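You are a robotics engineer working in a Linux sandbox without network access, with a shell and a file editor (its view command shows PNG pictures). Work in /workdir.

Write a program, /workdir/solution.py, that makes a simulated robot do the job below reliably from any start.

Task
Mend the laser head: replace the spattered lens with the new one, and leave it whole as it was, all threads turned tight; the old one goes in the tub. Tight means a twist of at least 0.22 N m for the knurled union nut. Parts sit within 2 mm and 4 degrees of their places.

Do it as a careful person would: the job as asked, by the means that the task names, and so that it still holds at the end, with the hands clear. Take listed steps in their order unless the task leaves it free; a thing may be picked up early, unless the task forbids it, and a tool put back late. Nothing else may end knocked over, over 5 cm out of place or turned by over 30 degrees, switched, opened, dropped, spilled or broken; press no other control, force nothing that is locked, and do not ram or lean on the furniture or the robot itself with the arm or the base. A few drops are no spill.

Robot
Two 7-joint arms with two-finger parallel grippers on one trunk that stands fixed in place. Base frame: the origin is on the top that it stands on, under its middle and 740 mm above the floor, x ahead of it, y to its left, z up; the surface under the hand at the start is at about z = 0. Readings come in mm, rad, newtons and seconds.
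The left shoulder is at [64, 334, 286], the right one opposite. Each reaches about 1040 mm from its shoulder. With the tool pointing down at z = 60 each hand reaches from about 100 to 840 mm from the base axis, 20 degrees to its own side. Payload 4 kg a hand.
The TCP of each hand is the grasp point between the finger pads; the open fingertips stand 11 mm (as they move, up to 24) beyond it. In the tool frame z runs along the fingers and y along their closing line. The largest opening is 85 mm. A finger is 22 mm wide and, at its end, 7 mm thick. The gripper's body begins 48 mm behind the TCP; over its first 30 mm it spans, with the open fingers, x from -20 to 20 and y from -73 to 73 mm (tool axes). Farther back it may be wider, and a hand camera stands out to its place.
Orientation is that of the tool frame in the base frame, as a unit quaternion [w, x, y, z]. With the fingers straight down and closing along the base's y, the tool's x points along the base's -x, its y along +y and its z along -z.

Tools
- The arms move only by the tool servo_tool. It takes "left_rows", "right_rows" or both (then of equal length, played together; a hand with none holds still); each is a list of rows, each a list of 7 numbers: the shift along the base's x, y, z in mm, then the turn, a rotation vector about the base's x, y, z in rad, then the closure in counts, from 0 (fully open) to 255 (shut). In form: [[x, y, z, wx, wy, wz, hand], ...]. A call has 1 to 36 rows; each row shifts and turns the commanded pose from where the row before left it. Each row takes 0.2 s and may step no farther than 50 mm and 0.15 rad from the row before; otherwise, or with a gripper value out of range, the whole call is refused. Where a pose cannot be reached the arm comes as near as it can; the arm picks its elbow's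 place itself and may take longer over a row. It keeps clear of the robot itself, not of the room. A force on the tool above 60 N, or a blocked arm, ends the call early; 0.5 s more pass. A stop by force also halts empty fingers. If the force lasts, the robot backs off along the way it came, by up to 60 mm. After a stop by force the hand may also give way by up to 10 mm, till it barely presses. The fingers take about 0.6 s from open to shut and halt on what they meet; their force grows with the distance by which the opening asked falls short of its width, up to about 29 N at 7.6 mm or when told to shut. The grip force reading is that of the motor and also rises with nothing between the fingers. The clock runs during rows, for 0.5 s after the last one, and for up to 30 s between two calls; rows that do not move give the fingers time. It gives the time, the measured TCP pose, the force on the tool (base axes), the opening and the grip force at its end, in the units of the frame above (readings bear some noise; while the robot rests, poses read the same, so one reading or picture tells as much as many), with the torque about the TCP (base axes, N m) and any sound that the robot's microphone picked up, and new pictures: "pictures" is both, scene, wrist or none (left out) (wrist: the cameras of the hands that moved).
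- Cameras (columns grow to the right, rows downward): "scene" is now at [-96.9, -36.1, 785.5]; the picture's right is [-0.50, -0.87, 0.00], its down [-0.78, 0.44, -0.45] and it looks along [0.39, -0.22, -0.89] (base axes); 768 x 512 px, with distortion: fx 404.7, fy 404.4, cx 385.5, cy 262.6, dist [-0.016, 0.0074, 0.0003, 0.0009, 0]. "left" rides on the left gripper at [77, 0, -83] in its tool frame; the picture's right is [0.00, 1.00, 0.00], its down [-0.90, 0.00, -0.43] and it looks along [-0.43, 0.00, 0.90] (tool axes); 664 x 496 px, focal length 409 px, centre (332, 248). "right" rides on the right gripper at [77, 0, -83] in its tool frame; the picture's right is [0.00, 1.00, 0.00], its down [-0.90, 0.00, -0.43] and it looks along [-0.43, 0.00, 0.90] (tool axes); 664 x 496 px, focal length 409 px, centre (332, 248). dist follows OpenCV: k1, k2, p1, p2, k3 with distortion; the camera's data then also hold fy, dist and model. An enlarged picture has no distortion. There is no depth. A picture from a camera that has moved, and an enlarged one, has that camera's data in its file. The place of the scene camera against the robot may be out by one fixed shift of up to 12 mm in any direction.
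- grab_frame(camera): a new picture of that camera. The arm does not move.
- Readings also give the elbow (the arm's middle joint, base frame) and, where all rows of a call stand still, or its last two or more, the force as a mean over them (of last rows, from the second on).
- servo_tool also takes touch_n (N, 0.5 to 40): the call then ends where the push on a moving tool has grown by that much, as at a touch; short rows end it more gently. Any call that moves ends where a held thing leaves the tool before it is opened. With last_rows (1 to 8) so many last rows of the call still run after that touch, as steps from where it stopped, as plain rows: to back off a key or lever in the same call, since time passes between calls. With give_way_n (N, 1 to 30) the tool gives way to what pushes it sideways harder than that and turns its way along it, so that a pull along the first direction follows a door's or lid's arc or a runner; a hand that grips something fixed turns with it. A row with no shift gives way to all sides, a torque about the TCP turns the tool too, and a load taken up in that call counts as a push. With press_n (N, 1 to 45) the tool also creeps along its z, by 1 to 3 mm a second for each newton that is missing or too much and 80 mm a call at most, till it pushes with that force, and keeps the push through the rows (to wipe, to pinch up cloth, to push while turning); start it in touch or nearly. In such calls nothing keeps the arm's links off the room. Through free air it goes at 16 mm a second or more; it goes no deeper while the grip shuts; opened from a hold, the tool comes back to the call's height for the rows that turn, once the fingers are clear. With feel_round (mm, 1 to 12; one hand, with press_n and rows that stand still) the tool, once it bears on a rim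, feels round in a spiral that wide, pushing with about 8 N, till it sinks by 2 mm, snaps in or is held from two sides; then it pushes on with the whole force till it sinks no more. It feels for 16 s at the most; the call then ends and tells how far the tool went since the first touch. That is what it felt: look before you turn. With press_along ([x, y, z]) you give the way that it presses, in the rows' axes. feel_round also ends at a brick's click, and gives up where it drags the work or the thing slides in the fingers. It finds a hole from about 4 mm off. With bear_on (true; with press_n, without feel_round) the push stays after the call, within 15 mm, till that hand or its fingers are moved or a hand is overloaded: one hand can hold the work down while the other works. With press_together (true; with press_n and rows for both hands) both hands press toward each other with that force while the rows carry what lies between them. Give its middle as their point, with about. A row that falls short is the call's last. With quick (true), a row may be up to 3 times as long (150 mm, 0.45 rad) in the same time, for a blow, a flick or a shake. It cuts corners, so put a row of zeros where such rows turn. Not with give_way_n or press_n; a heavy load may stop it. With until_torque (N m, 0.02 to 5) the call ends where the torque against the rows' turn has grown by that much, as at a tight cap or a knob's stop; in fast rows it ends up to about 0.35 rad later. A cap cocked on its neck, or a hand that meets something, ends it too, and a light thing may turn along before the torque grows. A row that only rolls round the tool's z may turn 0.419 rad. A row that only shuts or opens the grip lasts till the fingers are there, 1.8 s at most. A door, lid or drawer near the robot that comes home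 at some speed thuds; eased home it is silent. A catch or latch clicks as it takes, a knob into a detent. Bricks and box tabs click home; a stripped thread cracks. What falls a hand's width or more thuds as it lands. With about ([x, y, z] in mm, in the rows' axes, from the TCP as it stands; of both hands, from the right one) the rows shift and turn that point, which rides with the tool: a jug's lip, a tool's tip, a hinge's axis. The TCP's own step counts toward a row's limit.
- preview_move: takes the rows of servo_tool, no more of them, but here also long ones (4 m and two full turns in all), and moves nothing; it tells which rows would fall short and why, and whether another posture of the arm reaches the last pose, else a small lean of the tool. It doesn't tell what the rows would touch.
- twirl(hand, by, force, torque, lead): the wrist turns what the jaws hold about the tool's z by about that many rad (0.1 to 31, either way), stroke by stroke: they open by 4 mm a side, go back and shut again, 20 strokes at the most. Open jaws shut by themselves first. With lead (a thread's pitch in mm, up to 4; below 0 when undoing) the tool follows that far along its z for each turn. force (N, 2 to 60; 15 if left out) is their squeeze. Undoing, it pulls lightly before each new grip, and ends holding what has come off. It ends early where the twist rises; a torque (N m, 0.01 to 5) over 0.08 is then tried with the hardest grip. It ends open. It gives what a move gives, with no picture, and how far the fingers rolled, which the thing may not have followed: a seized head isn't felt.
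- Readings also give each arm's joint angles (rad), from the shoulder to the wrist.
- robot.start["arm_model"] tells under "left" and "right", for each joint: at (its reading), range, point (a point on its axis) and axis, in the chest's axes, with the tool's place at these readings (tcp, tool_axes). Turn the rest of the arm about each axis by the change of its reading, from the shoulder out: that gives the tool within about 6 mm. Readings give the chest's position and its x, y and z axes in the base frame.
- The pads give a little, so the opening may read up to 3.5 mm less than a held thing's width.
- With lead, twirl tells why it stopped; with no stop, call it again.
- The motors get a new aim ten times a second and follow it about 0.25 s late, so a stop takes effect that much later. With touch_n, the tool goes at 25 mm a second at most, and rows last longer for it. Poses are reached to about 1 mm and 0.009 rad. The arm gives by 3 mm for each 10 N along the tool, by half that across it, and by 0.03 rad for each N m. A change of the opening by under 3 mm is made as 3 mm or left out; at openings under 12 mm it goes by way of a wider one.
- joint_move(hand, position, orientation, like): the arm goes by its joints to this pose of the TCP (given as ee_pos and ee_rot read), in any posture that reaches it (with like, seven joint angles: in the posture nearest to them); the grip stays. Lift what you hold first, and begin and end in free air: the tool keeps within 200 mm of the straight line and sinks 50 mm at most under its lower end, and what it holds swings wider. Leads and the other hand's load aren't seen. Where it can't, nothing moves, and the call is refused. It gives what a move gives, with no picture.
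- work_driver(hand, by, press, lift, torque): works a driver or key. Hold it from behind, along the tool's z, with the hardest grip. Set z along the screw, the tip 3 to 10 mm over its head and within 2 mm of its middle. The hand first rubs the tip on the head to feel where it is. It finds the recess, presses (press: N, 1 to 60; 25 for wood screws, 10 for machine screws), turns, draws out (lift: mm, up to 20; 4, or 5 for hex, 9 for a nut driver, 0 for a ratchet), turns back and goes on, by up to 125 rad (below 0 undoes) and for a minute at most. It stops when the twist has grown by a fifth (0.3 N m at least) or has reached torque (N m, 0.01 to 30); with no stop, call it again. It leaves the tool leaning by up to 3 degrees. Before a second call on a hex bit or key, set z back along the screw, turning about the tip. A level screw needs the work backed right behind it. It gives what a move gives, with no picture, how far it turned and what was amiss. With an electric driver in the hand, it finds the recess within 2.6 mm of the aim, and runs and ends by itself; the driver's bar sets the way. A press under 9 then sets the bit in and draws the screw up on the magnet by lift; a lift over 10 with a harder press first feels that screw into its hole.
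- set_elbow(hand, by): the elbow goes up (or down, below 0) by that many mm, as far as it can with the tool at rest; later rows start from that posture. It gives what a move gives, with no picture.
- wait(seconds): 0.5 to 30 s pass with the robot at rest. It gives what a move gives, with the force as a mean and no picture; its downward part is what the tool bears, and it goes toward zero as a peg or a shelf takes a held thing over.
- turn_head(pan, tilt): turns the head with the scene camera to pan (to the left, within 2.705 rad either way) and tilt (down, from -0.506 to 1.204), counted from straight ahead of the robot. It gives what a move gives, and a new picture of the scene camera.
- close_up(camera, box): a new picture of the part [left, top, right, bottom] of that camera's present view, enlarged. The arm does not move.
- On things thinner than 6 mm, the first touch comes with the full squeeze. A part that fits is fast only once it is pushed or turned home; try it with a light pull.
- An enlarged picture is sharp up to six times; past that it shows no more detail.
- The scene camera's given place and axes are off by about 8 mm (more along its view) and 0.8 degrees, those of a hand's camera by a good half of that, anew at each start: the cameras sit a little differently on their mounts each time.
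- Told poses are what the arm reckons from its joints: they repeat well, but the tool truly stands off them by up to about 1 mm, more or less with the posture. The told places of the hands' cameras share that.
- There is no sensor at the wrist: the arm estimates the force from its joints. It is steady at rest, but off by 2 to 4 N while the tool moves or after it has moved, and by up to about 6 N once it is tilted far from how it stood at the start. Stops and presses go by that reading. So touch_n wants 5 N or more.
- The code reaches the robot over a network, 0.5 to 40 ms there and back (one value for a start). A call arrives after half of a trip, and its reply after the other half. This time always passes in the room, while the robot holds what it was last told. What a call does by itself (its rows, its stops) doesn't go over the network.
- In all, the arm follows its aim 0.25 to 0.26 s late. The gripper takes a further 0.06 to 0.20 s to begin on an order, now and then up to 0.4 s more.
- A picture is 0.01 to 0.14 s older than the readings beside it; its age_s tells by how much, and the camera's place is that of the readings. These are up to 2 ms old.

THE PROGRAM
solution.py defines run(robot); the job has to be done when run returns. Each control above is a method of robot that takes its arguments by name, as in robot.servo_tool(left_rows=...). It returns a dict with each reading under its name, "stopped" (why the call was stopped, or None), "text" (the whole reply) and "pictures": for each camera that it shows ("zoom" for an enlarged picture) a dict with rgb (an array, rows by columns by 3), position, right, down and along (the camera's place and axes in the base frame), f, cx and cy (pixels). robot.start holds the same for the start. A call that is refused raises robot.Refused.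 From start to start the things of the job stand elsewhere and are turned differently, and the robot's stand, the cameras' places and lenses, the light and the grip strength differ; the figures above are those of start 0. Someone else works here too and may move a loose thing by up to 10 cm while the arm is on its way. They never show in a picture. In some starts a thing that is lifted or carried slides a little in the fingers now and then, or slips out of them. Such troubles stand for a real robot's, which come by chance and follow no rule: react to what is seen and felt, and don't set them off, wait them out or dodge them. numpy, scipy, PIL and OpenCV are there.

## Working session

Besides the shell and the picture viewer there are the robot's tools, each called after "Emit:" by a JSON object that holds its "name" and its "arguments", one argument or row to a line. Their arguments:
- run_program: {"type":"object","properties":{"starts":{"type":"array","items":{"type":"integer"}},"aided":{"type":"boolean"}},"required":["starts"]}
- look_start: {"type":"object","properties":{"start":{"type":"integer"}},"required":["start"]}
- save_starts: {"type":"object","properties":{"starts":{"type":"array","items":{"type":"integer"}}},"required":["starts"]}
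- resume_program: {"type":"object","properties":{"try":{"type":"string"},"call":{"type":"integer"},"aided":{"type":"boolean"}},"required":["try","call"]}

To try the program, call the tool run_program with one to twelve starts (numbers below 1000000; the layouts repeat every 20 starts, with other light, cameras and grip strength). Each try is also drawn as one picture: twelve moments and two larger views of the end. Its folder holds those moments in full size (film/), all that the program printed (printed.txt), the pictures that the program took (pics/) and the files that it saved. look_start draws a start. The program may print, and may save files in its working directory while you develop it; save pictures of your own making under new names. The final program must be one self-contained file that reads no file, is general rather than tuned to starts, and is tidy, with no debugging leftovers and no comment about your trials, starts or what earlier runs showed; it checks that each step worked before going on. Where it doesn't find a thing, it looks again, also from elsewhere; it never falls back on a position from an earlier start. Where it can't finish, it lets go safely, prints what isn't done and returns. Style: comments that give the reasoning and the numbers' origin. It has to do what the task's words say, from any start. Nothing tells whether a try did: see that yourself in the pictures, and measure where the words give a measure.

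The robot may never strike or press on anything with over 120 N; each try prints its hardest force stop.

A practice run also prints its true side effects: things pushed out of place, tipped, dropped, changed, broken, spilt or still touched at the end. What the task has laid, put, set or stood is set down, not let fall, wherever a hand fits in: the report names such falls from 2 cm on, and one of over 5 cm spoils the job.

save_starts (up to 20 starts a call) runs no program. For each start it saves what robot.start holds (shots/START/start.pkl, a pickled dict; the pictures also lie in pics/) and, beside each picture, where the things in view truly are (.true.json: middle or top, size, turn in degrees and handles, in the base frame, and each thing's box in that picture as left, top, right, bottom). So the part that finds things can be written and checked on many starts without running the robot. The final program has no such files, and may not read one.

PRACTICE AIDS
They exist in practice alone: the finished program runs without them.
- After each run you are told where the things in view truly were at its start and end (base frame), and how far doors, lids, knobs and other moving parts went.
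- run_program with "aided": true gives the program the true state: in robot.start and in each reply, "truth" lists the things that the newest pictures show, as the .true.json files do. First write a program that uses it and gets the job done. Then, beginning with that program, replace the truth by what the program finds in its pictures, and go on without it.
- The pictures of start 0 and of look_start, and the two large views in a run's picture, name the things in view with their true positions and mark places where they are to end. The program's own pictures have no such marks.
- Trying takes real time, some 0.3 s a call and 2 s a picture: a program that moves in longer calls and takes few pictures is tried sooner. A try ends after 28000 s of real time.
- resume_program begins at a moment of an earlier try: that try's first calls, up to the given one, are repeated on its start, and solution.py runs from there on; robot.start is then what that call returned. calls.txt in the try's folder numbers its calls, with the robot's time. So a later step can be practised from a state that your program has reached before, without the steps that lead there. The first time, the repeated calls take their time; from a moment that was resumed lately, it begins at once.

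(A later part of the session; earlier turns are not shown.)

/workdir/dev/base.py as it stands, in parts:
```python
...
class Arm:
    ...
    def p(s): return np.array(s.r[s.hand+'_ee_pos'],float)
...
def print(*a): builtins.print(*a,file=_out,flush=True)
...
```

```bash
mkdir -p /workdir/src; cd /workdir; cat > src/a_head.py <<'E'
"""Mend the laser head: nut off, nozzle off, spattered lens into the tub, new lens in, nozzle on, nut tight.

Lengths are in mm, angles in rad, forces in N, and places in the base frame, unless said otherwise.
"""
from collections import namedtuple

import cv2
import numpy as np
from scipy.optimize import least_squares
from scipy.spatial.transform import Rotation

UP = np.array([0.0, 0.0, 1.0])


class Trouble(Exception):
    """A step could not be done, though it was tried again."""


# ---------------------------------------------------------------- geometry

def turn(vector):
    return Rotation.from_rotvec(vector).as_matrix()


def turn_of(matrix):
    return Rotation.from_matrix(matrix).as_rotvec()


def unit(v):
    v = np.asarray(v, float)
    return v / np.maximum(np.linalg.norm(v, axis=-1, keepdims=True), 1e-12)


def norm(v):
    return float(np.linalg.norm(v))


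def wrap(angle):
    return (angle + np.pi) % (2 * np.pi) - np.pi


def at(place, z):
    return np.array([place[0], place[1], z], float)


def angle_between(a, b):
    return float(np.arctan2(norm(np.cross(a, b)), np.dot(a, b)))


def swing(a, b):
    """The shortest turn that takes direction a to direction b, as a rotation vector."""
    about = np.cross(a, b)
    if norm(about) < 1e-9:
        about = np.cross(a, [0.6, 0.8, 0.0] if abs(a[2]) > 0.5 else UP)
    return unit(about) * angle_between(a, b)


class Pose(namedtuple("Pose", "foot axis")):
    """Where a round part is: the middle of its underside, and the direction from there to its top."""

    @property
    def axes(self):
        return turn(swing(UP, self.axis))

    @property
    def tilt(self):
        return angle_between(self.axis, UP)

    def point(self, height):
        return self.foot + height * self.axis

    def changed(self, step):
        """Shifted by step[:3] and leant by step[3:]."""
        return Pose(self.foot + step[:3], unit(self.axes @ [step[3], step[4], 1.0]))

    def seen_from(self, origin, axes):
        return Pose(axes.T @ (self.foot - origin), axes.T @ self.axis)

    def carried_by(self, origin, axes):
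        return Pose(origin + axes @ self.foot, axes @ self.axis)


E
cat > src/b_vision.py <<'E'
# ---------------------------------------------------------------- the parts' shapes

class Shape:
    """A solid of revolution, given by its outline: (radius, height, stuff of the face up to the next point)."""

    def __init__(self, *outlines):
        faces = [(a, b) for line in outlines for a, b in zip(line, line[1:])]
        self.r0, self.z0, self.r1, self.z1 = np.array([[*a[:2], *b[:2]] for a, b in faces], float).T
        self.stuff = np.array([a[2] for a, _ in faces] + ["air"])
        self.rings = sorted({p[:2] for line in outlines for p in line if p[0] > 0})
        self.radius, self.height = self.r0.max(), self.z0.max()

    def cast(self, eye, rays):
        """For each ray from the eye (in the shape's own axes): how far it gets, and the face it meets (-1: none)."""
        flat = self.z0 == self.z1
        slope = (self.r1 - self.r0) / np.where(flat, 1.0, self.z1 - self.z0)
        dx, dy, dz = rays.T[:, :, None]
        r_eye = self.r0 + slope * (eye[2] - self.z0)
        a = dx ** 2 + dy ** 2 - (slope * dz) ** 2
        b = eye[0] * dx + eye[1] * dy - r_eye * slope * dz
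        c = eye[0] ** 2 + eye[1] ** 2 - r_eye ** 2
        with np.errstate(all="ignore"):
            t = (self.z0 - eye[2]) / dz
            r = np.hypot(eye[0] + t * dx, eye[1] + t * dy)
            reach = np.where(flat & (t > 0) & ((r - self.r0) * (r - self.r1) <= 0), t, np.inf)
            for sign in (-1, 1):
                t = (-b + sign * np.sqrt(b * b - a * c)) / a
                z = eye[2] + t * dz
                reach = np.where(~flat & (t > 0) & (t < reach) & ((z - self.z0) * (z - self.z1) <= 0), t, reach)
        nearest = reach.min(axis=1)
        return nearest, np.where(np.isfinite(nearest), reach.argmin(axis=1), -1)

    def lines(self, eye, spacing):
        """Points, with their tangents, on all rims and on the flanks' outlines as seen from the eye."""
        points, tangents = [], []
        for r, z in self.rings:
            a = np.linspace(0, 2 * np.pi, max(16, int(2 * np.pi * r / spacing)), endpoint=False)
            points.append(np.c_[r * np.cos(a), r * np.sin(a), np.full(len(a), z)])
            tangents.append(np.c_[-np.sin(a), np.cos(a), 0 * a])
        for r0, z0, r1, z1 in zip(self.r0, self.z0, self.r1, self.z1):
            count = int(abs(z1 - z0) / spacing)
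            grazing = (r0 + (r1 - r0) * (eye[2] - z0) / (z1 - z0)) / max(norm(eye[:2]), 1e-6) if count else 1
            if abs(grazing) < 1:
                for a in np.arctan2(eye[1], eye[0]) + np.arccos(grazing) * np.array([-1, 1]):
                    ends = np.array([[r * np.cos(a), r * np.sin(a), z] for r, z in ((r0, z0), (r1, z1))])
                    points.append(ends[0] + np.outer((np.arange(count) + 0.5) / count, ends[1] - ends[0]))
                    tangents.append(np.tile(unit(ends[1] - ends[0]), (count, 1)))
        return np.vstack(points), np.vstack(tangents)


def raised(outline, by):
    return [(r, z + by, stuff) for r, z, stuff in outline]


# The outlines are measured in enlarged pictures of the parts.
LENS_OUTLINE = [(0, 7, "glass"), (13.2, 7, "blue"), (13.2, 13.8, "blue"), (14.2, 15, "blue"), (18, 15, "blue"),
                (18, 0, "blue"), (13.2, 0, "blue"), (13.2, 4, "glass"), (0, 4, "")]
NOZZLE_OUTLINE = [(0, 78, "bore"), (2.2, 78, "bore"), (2.2, 84, "copper"), (4.5, 84, "copper"), (11, 62, "copper"),
                  (12, 55, "steel"), (12, 14, "brass"), (18, 14, "brass"), (18, 6, "brass"), (12.5, 6, "brass"),
                  (12.5, 0, "brass"), (0, 0, "")]
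NUT_OUTLINE = [(13, 32, "hollow"), (13, 34, "dark"), (14, 35, "dark"), (26.5, 35, "dark"), (27, 0, "dark"),
               (22, 0, "hollow"), (22, 32, "hollow"), (13, 32, "")]
NECK_OUTLINE = [(0, 97, "window"), (12.5, 97, "window"), (12.5, 99, "steel"), (18.5, 99, "steel"),
                (18.5, 101, "steel"), (19.7, 102, "steel"), (22, 102, "steel"), (22, 90, "steel"), (0, 90, "")]
LENS_SEAT, NOZZLE_SEAT, NUT_SEAT = 99.0, 108.0, 96.0    # heights of their undersides on the whole head


# ---------------------------------------------------------------- pictures

def ramp(x, low, high):
    return np.clip((x - low) / (high - low), 0, 1)


class View:
    """A picture with its camera's place and axes (columns: right, down, along)."""

    def __init__(self, picture, eye, axes, bench, hidden=()):
        self.eye, self.axes, self.f = eye, axes, picture["f"]
        self.centre = np.array([picture["cx"], picture["cy"]]) - 0.5    # counted from the first pixel's middle
        self.rgb = cv2.GaussianBlur(picture["rgb"].astype(np.float32), (0, 0), 0.7)
        self.bench = bench
        self.clear = np.ones(self.rgb.shape[:2], np.uint8)
        for corners in hidden:
            ahead = corners[(corners - eye) @ axes[:, 2] > 5]
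            cv2.fillConvexPoly(self.clear, cv2.convexHull(self.project(ahead).astype(np.int32)), 0)
        self.maps = {}

    def project(self, points):
        d = (np.asarray(points) - self.eye) @ self.axes
        return self.centre + self.f * d[..., :2] / np.maximum(d[..., 2:], 1e-3)

    def rays(self, pixels):
        d = (np.asarray(pixels, float) - self.centre) / self.f
        return unit(np.concatenate([d, np.ones_like(d[..., :1])], axis=-1) @ self.axes.T)

    def on_level(self, pixels, z):
        rays = self.rays(pixels)
        return self.eye + rays * (z - self.eye[2]) / np.minimum(rays[..., 2:], -1e-3)

    def scale(self, points):
        """Pixels to the mm at these points."""
        return self.f / np.maximum((np.asarray(points) - self.eye) @ self.axes[:, 2], 1e-3)

    @staticmethod
    def sample(image, pixels):
        pixels = np.clip(pixels, -9999, 9999).astype(np.float32)
        pixels = pixels if pixels.ndim == 3 else pixels[:, None]
        return cv2.remap(image, pixels[..., 0], pixels[..., 1], cv2.INTER_LINEAR, borderValue=0)

    def shows(self, pixels):
        """Which of these pixels lie in the picture and are not behind the fingers."""
        return self.sample(self.clear, pixels).reshape(pixels.shape[:-1]) > 0

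    def like(self, stuff):
        """How much each pixel has this stuff's colour, 0 to 1; None for stuff without a colour of its own.

        The colours are first scaled so that the bench has its usual green, which takes out light and cast.
        """
        if stuff not in self.maps:
            r, g, b = np.moveaxis(self.rgb * (np.float32([95, 130, 105]) / self.bench), 2, 0)
            top = np.maximum(np.maximum(r, g), b) + 8
            green = g - (r + b) / 2
            tests = {
                "bench": lambda: ramp((g - np.maximum(r, b)) / top, 0.04, 0.10) * ramp(green, 9, 15),
                "blue": lambda: ramp((b - g) / top, 0.17, 0.33) * ramp((b - r) / top, 0.2, 0.4),
                "window": lambda: ramp((b - r) / top, 0.12, 0.3) * ramp((b - g) / top, 0.0, 0.15),
                "red": lambda: ramp((r - g) / top, 0.25, 0.4) * ramp((g - b) / top, 0.11, 0.05),
                "copper": lambda: ramp((r - g) / top, 0.18, 0.32) * ramp((g - b) / top, 0.05, 0.13),
                "brass": lambda: ramp((np.minimum(r, g) - b) / top, 0.17, 0.33) * ramp((r - g) / top, 0.42, 0.3),
                "dark": lambda: ramp(top, 150, 115) * ramp(green, 19, 9) * ramp(abs(r - b) / top, 0.3, 0.18),
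            }
            self.maps[stuff] = tests[stuff]().astype(np.float32) if stuff in tests else None
        return self.maps[stuff]


def meet(view, shape, pose, pixels):
    """How far the rays of these pixels get, and which faces of the shape they meet."""
    return shape.cast(pose.axes.T @ (view.eye - pose.foot), view.rays(pixels) @ pose.axes)


Edges = namedtuple("Edges", "points normals targets tried")


def find_edges(view, shape, pose, reach, screens=()):
    """Look across each visible border between two stuffs, up to reach mm either way, for where it truly is."""
    points, tangents = shape.lines(pose.axes.T @ (view.eye - pose.foot), 1.5)
    world = pose.foot + points @ pose.axes.T
    pixels = view.project(world)
    normals = unit((view.project(world + 0.1 * tangents @ pose.axes.T) - pixels)[:, ::-1] * [1, -1])
    across = normals * view.scale(world)[:, None]    # one mm across the border, in pixels
    distance = np.linalg.norm(world - view.eye, axis=1)
    (far_a, face_a), (far_b, face_b) = (meet(view, shape, pose, pixels + s * across) for s in (-0.1, 0.1))
    stuff_a, stuff_b = shape.stuff[face_a], shape.stuff[face_b]
    keep = (stuff_a != stuff_b) & (np.minimum(far_a, far_b) > distance - 3)
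    keep &= view.shows(pixels - 1.5 * across) & view.shows(pixels + 1.5 * across)
    for other in screens:
        for s in (-2, 2):
            keep &= meet(view, *other, pixels + s * across)[0] > distance
    coloured = [s for s in set(shape.stuff) if view.like(s) is not None]
    keep &= np.isin(stuff_a, coloured) | np.isin(stuff_b, coloured)
    points, pixels, normals, across, stuff_a, stuff_b = (
        v[keep] for v in (points, pixels, normals, across, stuff_a, stuff_b))
    if not len(points):
        return Edges(points, normals, pixels, 0)
    step = max(0.06, reach / 30)
    half = int(np.ceil(max(0.8, reach / 4) / step))
    offsets = np.arange(-int(reach / step) - half, int(reach / step) + half + 1) * step
    track = pixels[:, None] + offsets[None, :, None] * across[:, None]
    seen = view.shows(track)

    def rise(signal, width):
        """Mean after less mean before, for each offset within reach."""
        total = np.cumsum(signal, axis=1) - signal / 2
        part = lambda k: total[:, half + k:total.shape[1] - half + k]
        return (part(width) - 2 * part(0) + part(-width)) / width

    score = 0
    for stuff in coloured:
        side = (stuff_b == stuff).astype(float) - (stuff_a == stuff)
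        score = score + side[:, None] * rise(view.sample(view.like(stuff), track), half)
    score = score * (seen[:, :-2 * half] & seen[:, 2 * half:])
    inner = offsets[half:-half]
    best = (score * (1 - 0.3 * (inner / reach) ** 2)).argmax(axis=1)
    good = score.max(axis=1) > 0.3
    # The colour maps are not linear in the light, so the steepest change of the colour itself sets the place.
    width = min(half, max(1, int(max(0.2, 1 / view.scale(pose.foot)) / step)))
    steep = np.linalg.norm(rise(view.sample(view.rgb, track), width), axis=2)
    steep = steep * (abs(inner - inner[best][:, None]) <= max(0.4, 2 * width * step))
    weight = np.maximum(steep - 0.6 * steep.max(axis=1, keepdims=True), 0) + 1e-9
    found = (weight * inner).sum(axis=1) / weight.sum(axis=1)
    return Edges(points[good], normals[good], (pixels + found[:, None] * across)[good], len(points))


def misfit(view, pose, edges):
    """How far, in mm, the shape's borders lie from those found."""
    world = pose.foot + edges.points @ pose.axes.T
    return ((view.project(world) - edges.targets) * edges.normals).sum(axis=1) / view.scale(world)


FREE = np.array([30, 30, 10, 0.4, 0.4])          # how far a fit may stray from its guess: x, y, z, two leans
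STANDING = np.array([30, 30, 0.02, 1e-4, 1e-4])


def fit(view, shape, guess, freedom=FREE, reach=6.0, screens=()):
    """The pose that lays the shape's borders on the picture's, and the share of them that then agree."""
    step, pose, agree = np.zeros(5), guess, 0.0
    for span in [reach] + [s for s in (6.0, 4.0, 2.5, 1.5, 1.0, 0.7) if s <= reach]:
        edges = find_edges(view, shape, pose, span, screens)
        if len(edges.points) < 12:
            return pose, 0.0
        spread = max(span / 5, 0.4 / view.scale(pose.foot))
        # Height and lean show only in small differences, so they stay near the guess until the rest is close.
        scale = freedom * [1, 1, *[min(1, 1 / span ** 2)] * 3]
        for _ in range(4):
            base = misfit(view, guess.changed(step), edges)
            slopes = np.array([misfit(view, guess.changed(step + 1e-4 * e), edges) - base for e in np.eye(5)]).T / 1e-4
            weight = 0.2 / (spread ** 2 + base ** 2)    # neighbouring points err alike: five count as one
            step = step - np.linalg.solve(slopes.T @ (weight[:, None] * slopes) + np.diag(scale ** -2),
                                          slopes.T @ (weight * base) + step / scale ** 2)
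        pose = guess.changed(step)
        agree = (abs(misfit(view, pose, edges)) < max(0.5, 0.8 / view.scale(pose.foot))).sum() / max(edges.tried, 40)
    return pose, agree


E
cat > dev/vt.py <<'E'
import pickle,sys,numpy as np,cv2
exec(open('/workdir/src/a_head.py').read()); exec(open('/workdir/src/b_vision.py').read())
np.set_printoptions(suppress=True,precision=2,linewidth=200)
def benchcol(rgb):
    a=rgb[::4,::4].reshape(-1,3).astype(np.float32); m=(a[:,1]>a[:,0]*1.15)&(a[:,1]>a[:,2]*1.04)
    return np.median(a[m],0)
def draw(view,items,k=1):
    im=cv2.resize(np.clip(view.rgb,0,255).astype(np.uint8),None,fx=k,fy=k,interpolation=cv2.INTER_CUBIC)
    for shape,pose in items:
        pts,t=shape.lines(pose.axes.T@(view.eye-pose.foot),1.0); w=pose.foot+pts@pose.axes.T; px=view.project(w)
        far,_=meet(view,shape,pose,px); ok=far>np.linalg.norm(w-view.eye,axis=1)-1.5
        for u in px[ok]: cv2.circle(im,tuple(np.round((u+.5)*k-.5).astype(int)),0,(255,255,0),-1)
        e=find_edges(view,shape,pose,1.0)
        for u in e.targets: cv2.circle(im,tuple(np.round((u+.5)*k-.5).astype(int)),1,(255,0,255),-1)
    return im
def sheet(ims,c=3,out='/tmp/a.png',W=1600):
    from PIL import Image
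    h,w=ims[0].shape[:2]; ims=[cv2.resize(i,(w,h)) if i.shape[:2]!=(h,w) else i for i in ims]
    while len(ims)%c: ims.append(0*ims[0])
    S=Image.fromarray(np.vstack([np.hstack(ims[i:i+c]) for i in range(0,len(ims),c)]))
    if S.width>W: S=S.resize((W,int(S.height*W/S.width)),Image.LANCZOS)
    S.save(out)
E
cat > /tmp/t1.py <<'E'
exec(open('/workdir/dev/vt.py').read())
L=pickle.load(open('/workdir/runs/008_start0/log.pkl','rb')); M=pickle.load(open('/workdir/runs/009_start0/log.pkl','rb'))
for e in (L[4],L[5]): print({k:(v.tolist() if hasattr(v,'tolist') else v) for k,v in e['pic'].items() if k!='rgb'},e['pic']['rgb'].shape, e['R'].tolist())
bc=benchcol(L[0]['pic']['rgb'])
def V(e): 
    c=e['pic']; return View(c,c['position'],np.array([c['right'],c['down'],c['along']]).T,bc)
ims=[]
for e in (L[5],L[14],L[17],L[24],L[26],L[34],M[2],L[11],M[11]):
    v=V(e); o=np.zeros(v.rgb.shape,np.float32)
    for s,c in dict(bench=(0,120,0),blue=(0,0,255),red=(255,0,0),copper=(255,0,255),brass=(255,255,0),dark=(200,200,200),window=(0,90,0)).items(): o+=v.like(s)[...,None]*np.float32(c)
    ims.append(np.clip(o,0,255).astype(np.uint8))
sheet(ims)
E
python3 /tmp/t1.py
```

```text
{'position': [275.9, -176.8, 298.2], 'right': [-1.0, -0.0046, 0.0002], 'down': [-0.004, 0.9042, 0.4269], 'along': [-0.0021, 0.4269, -0.9042], 'f': 409.0, 'cx': 332.0, 'cy': 248.0, 'age_s': 0.04} (496, 664, 3) [[0.002828842995212577, -0.9999959988076447, 4.00119235532178e-06], [-0.9999919976152895, -0.002828842995212577, -0.0028288429952125736], [0.0028288429952125736, 4.00119235532178e-06, -0.9999959988076448]]
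{'position': [276.0, -176.8, 298.2], 'right': [-1.0, -0.0053, 0.0004], 'down': [-0.0046, 0.9043, 0.4269], 'along': [-0.0026, 0.4269, -0.9043], 'f': 828.1, 'cx': 335.0, 'cy': 220.7, 'age_s': 0.036} (496, 664, 3) [[0.002828842995212577, -0.9999959988076447, 4.00119235532178e-06], [-0.9999919976152895, -0.002828842995212577, -0.0028288429952125736], [0.0028288429952125736, 4.00119235532178e-06, -0.9999959988076448]]
```

View /tmp/a.png

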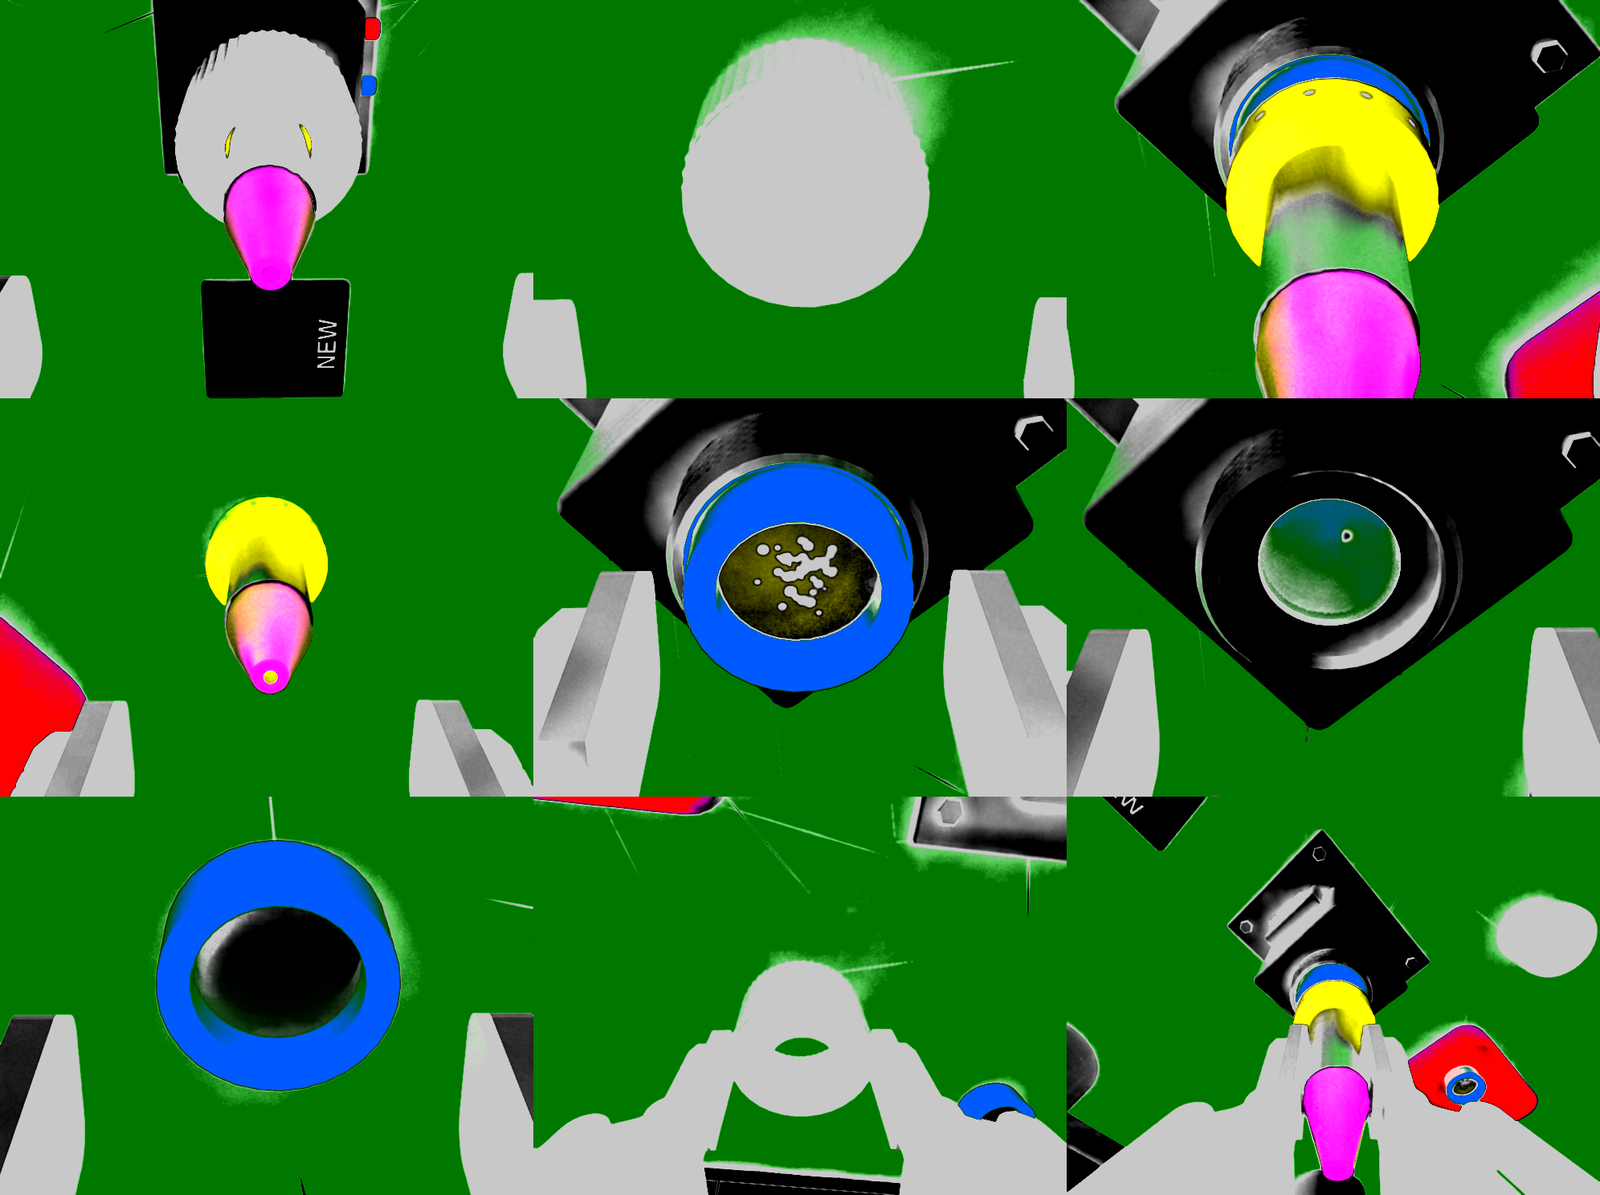

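```bash
cd /workdir; python3 - <<'E'
s=open('src/b_vision.py').read()
s=s.replace('''"window": lambda: ramp((b - r) / top, 0.12, 0.3) * ramp((b - g) / top, 0.0, 0.15),''','''"window": lambda: ramp(r, 90, 50),
                "hollow": lambda: ramp(top, 60, 30),''')
s=s.replace('(0, 78, "bore"), (2.2, 78, "bore")','(0, 78, "hollow"), (2.2, 78, "hollow")')
open('src/b_vision.py','w').write(s)
E
cat > /tmp/t2.py <<'E'
exec(open('/workdir/dev/vt.py').read())
L=pickle.load(open('/workdir/runs/008_start0/log.pkl','rb')); M=pickle.load(open('/workdir/runs/009_start0/log.pkl','rb'))
bc=benchcol(L[0]['pic']['rgb'])
MA=np.array([[0,1,0],[-.903,0,-.43],[-.43,0,.903]]).T
def V(e,x=np.zeros(6)): 
    c=e['pic']; A=np.array([c['right'],c['down'],c['along']]).T; Rt=A@MA.T
    return View(c,e['p']+Rt@(np.array([77,0,-83])+x[:3]),A@turn(x[3:]/1000),bc)
WHOLE=Shape(raised(NUT_OUTLINE,96),raised(NOZZLE_OUTLINE,108))
ims=[]
for e in L[:6]:
    v=V(e); p,a=fit(v,WHOLE,Pose(np.array([275,-100,0.]),UP),np.array([30,30,.02,1e-4,1e-4]),10); print(p.foot,a)
    im=draw(v,[(WHOLE,p)]); 
    if v.f<500:
        u=v.project(p.point(150)).astype(int); im=draw(v,[(WHOLE,p)],3)[max(0,u[1]*3-248):u[1]*3+248,u[0]*3-332:u[0]*3+332]
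    ims.append(im)
sheet(ims)
E
python3 /tmp/t2.py
```

```text
[ 275.77 -102.7    -0.  ] 0.43243243243243246
[267.71 -99.58  -0.  ] 0.37117903930131
[273.62 -93.6   -0.  ] 0.44933920704845814
[277.49 -99.87  -0.  ] 0.40611353711790393
[ 273.83 -103.34   -0.  ] 0.42105263157894735
[ 274.9  -103.21   -0.  ] 0.40969162995594716
```

View /tmp/a.png

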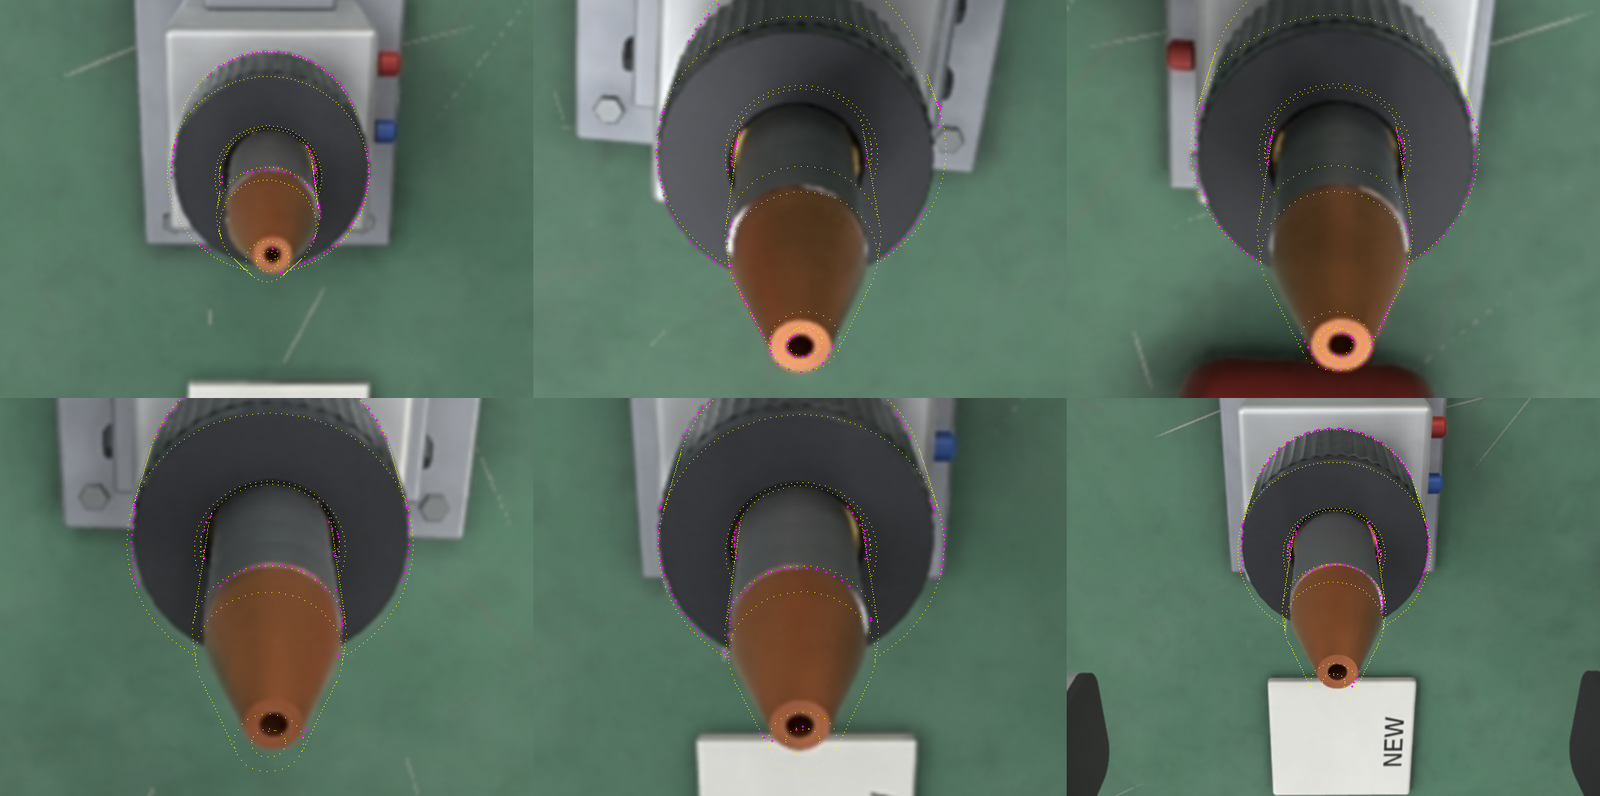

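```bash
cd /workdir; cat > /tmp/t3.py <<'E'
exec(open('/workdir/dev/vt.py').read())
L=pickle.load(open('/workdir/runs/008_start0/log.pkl','rb')); M=pickle.load(open('/workdir/runs/009_start0/log.pkl','rb'))
bc=benchcol(L[0]['pic']['rgb'])
MA=np.array([[0,1,0],[-.903,0,-.43],[-.43,0,.903]]).T
def cam(e,x):
    c=e['pic']; A=np.array([c['right'],c['down'],c['along']]).T; Rt=A@MA.T
    return e['p']+Rt@(np.array([77,0,-83])+x[:3]),A@turn(x[3:]/1000)
P0=dict(lg=7,lri=13.2,lch=13.8,lrc=14.2,lro=18,lrb=18,lzb=0, bore=2.2,tip=4.5,c1=10.5,z1=62,c2=11.2,z2=55,bar=11.5,fz=14,fr=18,fb=6, nh=13,nhz=34,nc=14,nt=26.5,nb=27,nzb=0,wr=12.5,nz=32)
names=list(P0)
def outl(P):
    g=lambda k:P[k]
    return dict(lens=[(0,g('lg'),'glass'),(g('lri'),g('lg'),'blue'),(g('lri'),g('lch'),'blue'),(g('lrc'),15,'blue'),(g('lro'),15,'blue'),(g('lrb'),g('lzb'),'blue'),(0,g('lzb'),'')],
     noz=[(0,78,'hollow'),(g('bore'),78,'hollow'),(g('bore'),84,'copper'),(g('tip'),84,'copper'),(g('c1'),g('z1'),'copper'),(g('c2'),g('z2'),'steel'),(g('bar'),g('z2')-0.5,'steel'),(g('bar'),g('fz'),'brass'),(g('fr'),g('fz'),'brass'),(g('fr'),g('fb'),'brass'),(12.5,g('fb'),'brass'),(12.5,0,'brass'),(0,0,'')],
     nut=[(g('nh'),g('nz'),'hollow'),(g('nh'),g('nhz'),'dark'),(g('nc'),35,'dark'),(g('nt'),35,'dark'),(g('nb'),g('nzb'),'dark'),(22,g('nzb'),'hollow'),(22,g('nz'),'hollow'),(g('nh'),g('nz'),'')],
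     neck=[(0,97,'window'),(g('wr'),97,'window'),(g('wr'),99,'steel'),(18.5,99,'steel'),(18.5,101,'steel'),(19.7,102,'steel'),(22,102,'steel'),(22,90,'steel'),(0,90,'')])
def shp(kind,P):
    o=outl(P)
    return dict(whole=lambda:Shape(raised(o['nut'],96),raised(o['noz'],108)),noz_on=lambda:Shape(raised(o['noz'],108),raised(o['lens'],99),o['neck']),lens_on=lambda:Shape(raised(o['lens'],99),o['neck']),seat=lambda:Shape(o['neck']),
      nut=lambda:Shape(o['nut'],[(0,0.01,'hollow'),(22,0.01,'')]),noz=lambda:Shape(o['noz']),lens=lambda:Shape(o['lens']))[kind]()
def tc(e,n): return [t for t in e['truth'] if t['name']==n][0]['centre'][:2]
H=[275,-100]
items=[(L[i],'whole',0) for i in range(6)]+[(L[i],'noz_on',0) for i in (15,16,17)]+[(L[i],'lens_on',0) for i in (25,26)]+[(L[i],'seat',0) for i in (33,34)]+[(M[i],'lens_on',0) for i in (8,9)]+[(M[13],'noz_on',0)]
items+=[(L[13],'nut',1),(L[14],'nut',1),(M[14],'nut',4),(L[23],'noz',2),(L[24],'noz',2),(M[1],'lens',3),(M[2],'lens',3)]
XY=np.array([H,tc(L[13],'knurled union nut'),tc(L[23],'welding nozzle'),tc(M[1],'new lens'),tc(M[14],'knurled union nut')],float); print(XY)
views=[View(e['pic'],*cam(e,np.zeros(6)),bc) for e,_,_ in items]
n=len(items); p0=np.array([P0[k] for k in names],float)
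x=np.zeros(6+10+2*n+len(names))
def unpack(x): return x[:6],XY+x[6:16].reshape(5,2),x[16:16+2*n].reshape(n,2),dict(zip(names,p0+x[16+2*n:]))
for it,reach in enumerate([10,8,6,4,3,2,2,1.5,1.5,1,1,.8]):
    c,xy,dv,P=unpack(x); E=[]
    for i,((e,k,j),v) in enumerate(zip(items,views)):
        v.eye,v.axes=cam(e,c); S=shp(k,P); ed=find_edges(v,S,Pose(at(xy[j]+dv[i],0),UP),reach)
        r=np.hypot(*ed.points[:,:2].T); z=ed.points[:,2]; a=np.arctan2(ed.points[:,1],ed.points[:,0])
        d=np.c_[S.r1-S.r0,S.z1-S.z0]; q=np.stack([r[:,None]-S.r0,z[:,None]-S.z0],-1); f=np.clip((q*d).sum(-1)/(d*d).sum(-1),0,1); dist=np.linalg.norm(q-f[...,None]*d,axis=-1); s=dist.argmin(1)
        E.append((ed,a,s,f[np.arange(len(s)),s]))
    def res(x):
        c,xy,dv,P=unpack(x); o=[]; Ss={}
        for i,((e,k,j),v,(ed,a,s,f)) in enumerate(zip(items,views,E)):
            v.eye,v.axes=cam(e,c); S=Ss.get(k) or Ss.setdefault(k,shp(k,P))
            r=S.r0[s]+f*(S.r1-S.r0)[s]; z=S.z0[s]+f*(S.z1-S.z0)[s]
            m=misfit(v,Pose(at(xy[j]+dv[i],0),UP),ed._replace(points=np.c_[r*np.cos(a),r*np.sin(a),z]))/(reach/5)
            o.append(np.sign(m)*np.sqrt(np.log1p(m*m))*0.45)
        return np.concatenate(o+[c[:3]/4,c[3:]/8,x[6:16]/20,dv.ravel()/0.3,x[16+2*n:]/(0.05 if it<4 else 1.5)])
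    x=least_squares(res,x,max_nfev=4).x
    c,xy,dv,P=unpack(x); print(reach,c,(xy-XY).ravel())
print({k:round(float(v),2) for k,v in P.items()}); print(dv.T)
ims=[]
for i in (5,8,10,12,14,17,20,22,7):
    e,k,j=items[i]; views[i].eye,views[i].axes=cam(e,c); ims.append(draw(views[i],[(shp(k,P),Pose(at(xy[j]+dv[i],0),UP))]))
sheet(ims,W=2000)
E
time python3 /tmp/t3.py
```

```text
[[ 275. -100.]
 [ 400. -200.]
 [ 400. -331.]
 [ 458.  -84.]
 [ 398. -261.]]
10 [-1.78 -0.21 -5.15 -0.78  0.25  0.15] [-0.44 -0.01 -1.71  0.33 -0.55  0.61 -0.8  -0.33  0.3   1.11]
8 [-1.1  -1.21 -6.2  -3.61  6.34  3.25] [-0.59 -0.09 -1.86  0.58 -0.19  1.07 -1.23  0.06 -0.55  3.38]
6 [-0.99 -1.29 -6.35 -3.88  6.91  3.51] [-0.58 -0.07 -1.79  0.59 -0.14  1.17 -1.26  0.05 -0.57  3.2 ]
4 [-0.88 -1.33 -6.4  -4.4   7.15  3.56] [-0.59 -0.05 -1.76  0.61 -0.12  1.23 -1.27  0.02 -0.57  3.18]
3 [-1.57 -1.45 -5.92 -2.84  8.    3.65] [-0.64 -0.04 -1.82  0.64 -0.13  1.08 -1.27  0.08 -0.72  3.58]
2 [-1.72 -1.48 -5.81 -2.19  8.28  3.61] [-0.66 -0.05 -1.86  0.72 -0.1   1.08 -1.29  0.09 -0.71  3.64]
2 [-1.76 -1.47 -5.78 -2.06  8.23  3.61] [-0.66 -0.06 -1.86  0.72 -0.1   1.08 -1.29  0.08 -0.71  3.66]
1.5 [-1.78 -1.48 -5.69 -2.17  8.32  3.76] [-0.67 -0.05 -1.85  0.74 -0.09  1.08 -1.29  0.07 -0.72  3.72]
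1.5 [-2.81 -1.46 -4.79  0.33  8.19  3.71] [-0.65 -0.01 -1.78  0.74 -0.11  1.07 -1.26  0.04 -0.68  4.21]
1 [-3.35 -1.44 -4.1   1.07  8.1   3.8 ] [-0.64  0.05 -1.74  0.73 -0.11  1.08 -1.25  0.03 -0.7   4.57]
1 [-3.47 -1.43 -3.97  1.29  8.    3.71] [-0.63  0.05 -1.73  0.72 -0.11  1.08 -1.24  0.02 -0.69  4.64]
0.8 [-3.57 -1.44 -3.8   1.3   8.05  3.79] [-0.63  0.07 -1.71  0.72 -0.11  1.08 -1.24  0.01 -0.69  4.74]
{'lg': 7.43, 'lri': 13.12, 'lch': 14.6, 'lrc': 14.2, 'lro': 17.78, 'lrb': 18.6, 'lzb': 4.95, 'bore': 1.77, 'tip': 3.94, 'c1': 10.58, 'z1': 60.37, 'c2': 10.27, 'z2': 55.48, 'bar': 10.86, 'fz': 17.68, 'fr': 17.77, 'fb': 5.87, 'nh': 11.94, 'nhz': 34.34, 'nc': 14.0, 'nt': 26.1, 'nb': 26.61, 'nzb': 1.77, 'wr': 11.83, 'nz': 32.21}
[[-0.14 -0.16 -0.06  0.08  0.19  0.19  0.45  0.18  0.21  0.13  0.11 -0.75 -0.56 -0.04 -0.09  0.26 -0.06  0.06 -0.   -0.05  0.05  0.01 -0.01]
 [ 0.4   0.08 -0.   -0.32 -0.1  -0.11  0.24 -0.07  0.24  0.04  0.51 -0.05  0.04 -0.15 -0.22 -0.53  0.01 -0.01  0.   -0.06  0.06  0.   -0.  ]]
real	0m30.898s
user	0m34.735s
sys	0m0.635s
```

View /tmp/a.png

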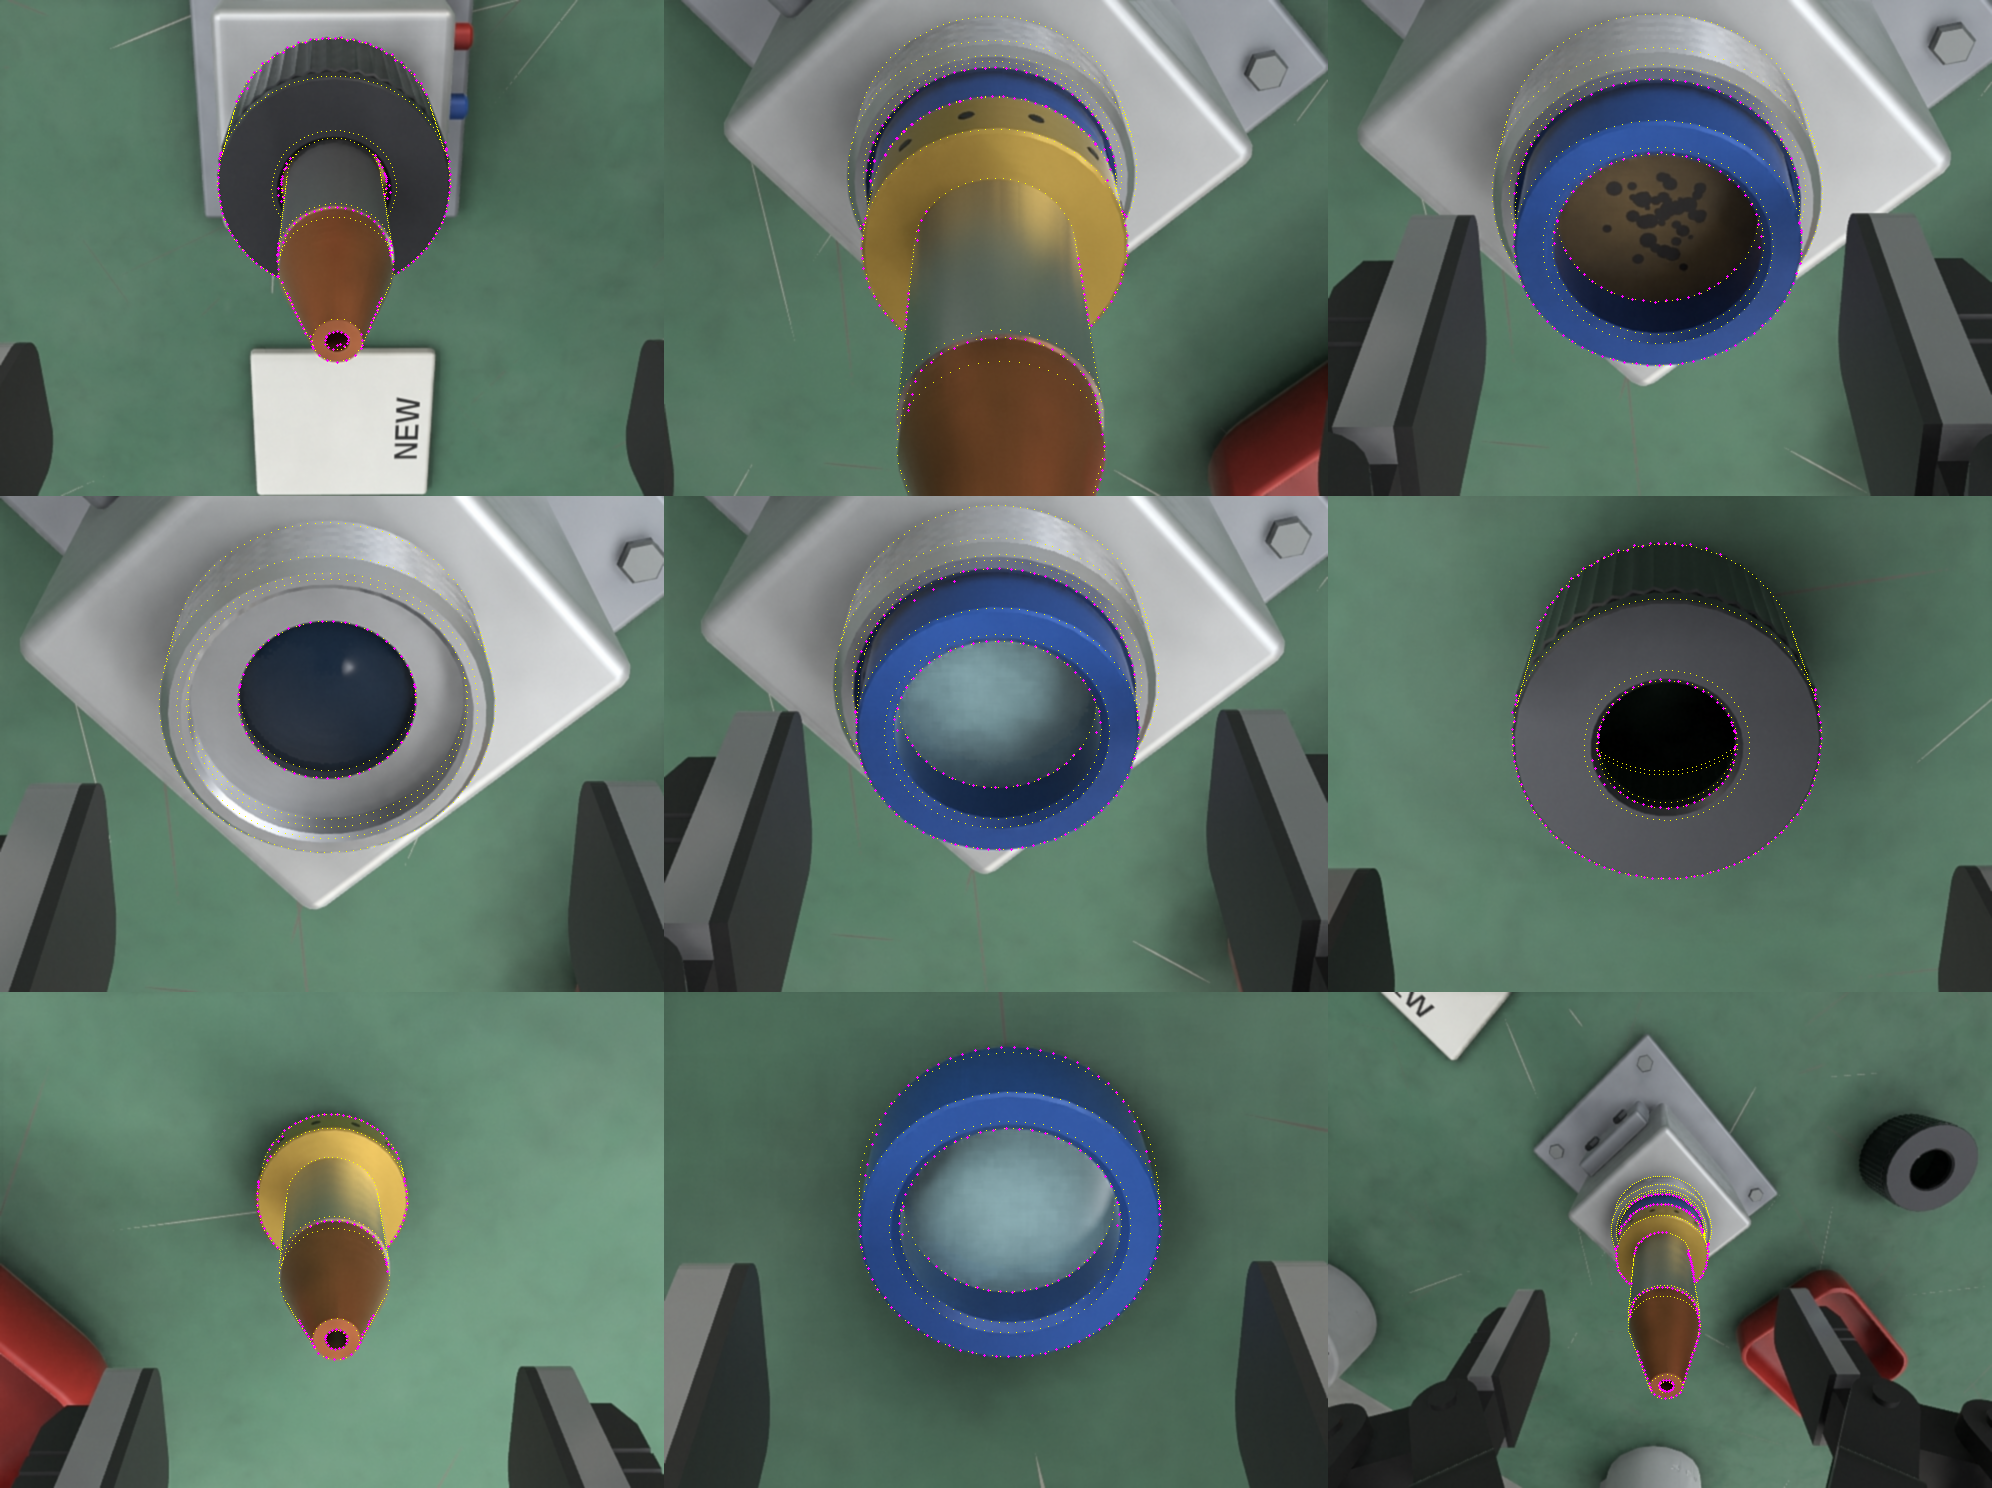

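```bash
cd /workdir; python3 - <<'E'
s=open('/tmp/t3.py').read()
s=s.replace("P0=dict(lg=7,lri=13.2,lch=13.8,lrc=14.2,lro=18,lrb=18,lzb=0, bore=2.2,tip=4.5,c1=10.5,z1=62,c2=11.2,z2=55,bar=11.5,fz=14,fr=18,fb=6, nh=13,nhz=34,nc=14,nt=26.5,nb=27,nzb=0,wr=12.5,nz=32)",
"P0=dict(lg=7.5,lri=13.2,lch=14,lrc=14.2,lro=17.92,lrb=17.92,lzb=2, bore=1.8,tip=4,c1=10.5,z1=61,c2=10.5,z2=56,bar=11,fz=18,fr=17.92,fb=6, nh=12,nhz=34,nc=13,nt=26.3,nb=26.7,nzb=0,wr=12,nz=32,nk=102,nki=18.5)")
s=s.replace("(18.5,99,'steel'),(18.5,101,'steel'),(19.7,102,'steel'),(22,102,'steel')","(g('nki'),99,'steel'),(g('nki'),g('nk')-1,'steel'),(g('nki')+1.2,g('nk'),'steel'),(22,g('nk'),'steel')")
s=s.replace("x[16+2*n:]/(0.05 if it<4 else 1.5)","x[16+2*n:]/np.array([0.02 if k in('lro','lrb','fr') or it<2 else 1.5 for k in names])")
s=s.replace("enumerate([10,8,6,4,3,2,2,1.5,1.5,1,1,.8])","enumerate([4,3,2,2,1.5,1.5,1,1,.8,.8,.8,.8])").replace("x=np.zeros(6+10+2*n+len(names))","x=np.zeros(6+10+2*n+len(names)); x[:16]=[-3.57,-1.44,-3.8,1.3,8.05,3.79,-0.63,0.07,-1.71,0.72,-0.11,1.08,-1.24,0.01,-0.69,4.74]")
s=s.replace("max_nfev=4","max_nfev=7")
open('/tmp/t3.py','w').write(s)
E
time python3 /tmp/t3.py
```

```text
[[ 275. -100.]
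 [ 400. -200.]
 [ 400. -331.]
 [ 458.  -84.]
 [ 398. -261.]]
4 [-2.84 -1.3  -4.98  0.69  7.04  3.4 ] [-0.58 -0.03 -1.66  0.68 -0.11  1.2  -1.22  0.01 -0.48  3.85]
3 [-2.88 -1.35 -4.94  0.71  7.4   3.59] [-0.61  0.   -1.66  0.7  -0.1   1.16 -1.24  0.02 -0.53  3.96]
2 [-3.19 -1.4  -4.29  0.47  7.79  3.58] [-0.6   0.03 -1.73  0.69 -0.15  1.07 -1.22 -0.09 -0.66  4.45]
2 [-3.21 -1.4  -4.27  0.48  7.76  3.55] [-0.61  0.03 -1.72  0.68 -0.17  1.07 -1.21 -0.08 -0.66  4.48]
1.5 [-3.08 -1.42 -4.3  -0.07  7.9   3.64] [-0.62  0.04 -1.73  0.7  -0.15  1.06 -1.22 -0.07 -0.67  4.45]
1.5 [-3.09 -1.42 -4.31 -0.02  7.88  3.6 ] [-0.61  0.04 -1.73  0.7  -0.15  1.06 -1.22 -0.07 -0.68  4.45]
1 [-2.93 -1.44 -4.34 -0.6   7.98  3.73] [-0.61  0.07 -1.73  0.71 -0.12  1.08 -1.23 -0.06 -0.69  4.41]
1 [-2.93 -1.43 -4.34 -0.6   7.95  3.71] [-0.62  0.07 -1.73  0.71 -0.12  1.08 -1.24 -0.06 -0.69  4.4 ]
0.8 [-2.89 -1.45 -4.37 -0.72  8.04  3.78] [-0.62  0.07 -1.72  0.72 -0.1   1.08 -1.25 -0.04 -0.68  4.4 ]
0.8 [-2.9  -1.45 -4.36 -0.72  8.06  3.78] [-0.62  0.08 -1.72  0.72 -0.1   1.08 -1.25 -0.04 -0.68  4.4 ]
0.8 [-2.89 -1.45 -4.36 -0.72  8.05  3.76] [-0.62  0.08 -1.72  0.72 -0.1   1.08 -1.25 -0.04 -0.68  4.4 ]
0.8 [-2.89 -1.45 -4.36 -0.73  8.05  3.76] [-0.62  0.08 -1.72  0.72 -0.1   1.08 -1.25 -0.04 -0.68  4.4 ]
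{'lg': 7.49, 'lri': 13.18, 'lch': 14.57, 'lrc': 14.2, 'lro': 17.91, 'lrb': 17.93, 'lzb': 2.47, 'bore': 1.78, 'tip': 3.97, 'c1': 10.69, 'z1': 60.14, 'c2': 10.34, 'z2': 55.51, 'bar': 10.9, 'fz': 17.62, 'fr': 17.91, 'fb': 6.07, 'nh': 11.98, 'nhz': 34.32, 'nc': 13.0, 'nt': 26.21, 'nb': 26.69, 'nzb': 1.6, 'wr': 11.89, 'nz': 32.19, 'nk': 102.0, 'nki': 18.5}
[[-0.12 -0.17 -0.08  0.08  0.18  0.19  0.44  0.21  0.22  0.11  0.09 -0.76 -0.57 -0.02 -0.07  0.27 -0.06  0.06 -0.   -0.03  0.03  0.   -0.  ]
 [ 0.45  0.07 -0.   -0.33 -0.11 -0.13  0.26 -0.06  0.23  0.04  0.49 -0.04  0.05 -0.15 -0.25 -0.53  0.   -0.    0.   -0.07  0.07 -0.    0.  ]]
real	0m52.128s
user	1m0.994s
sys	0m0.502s
```

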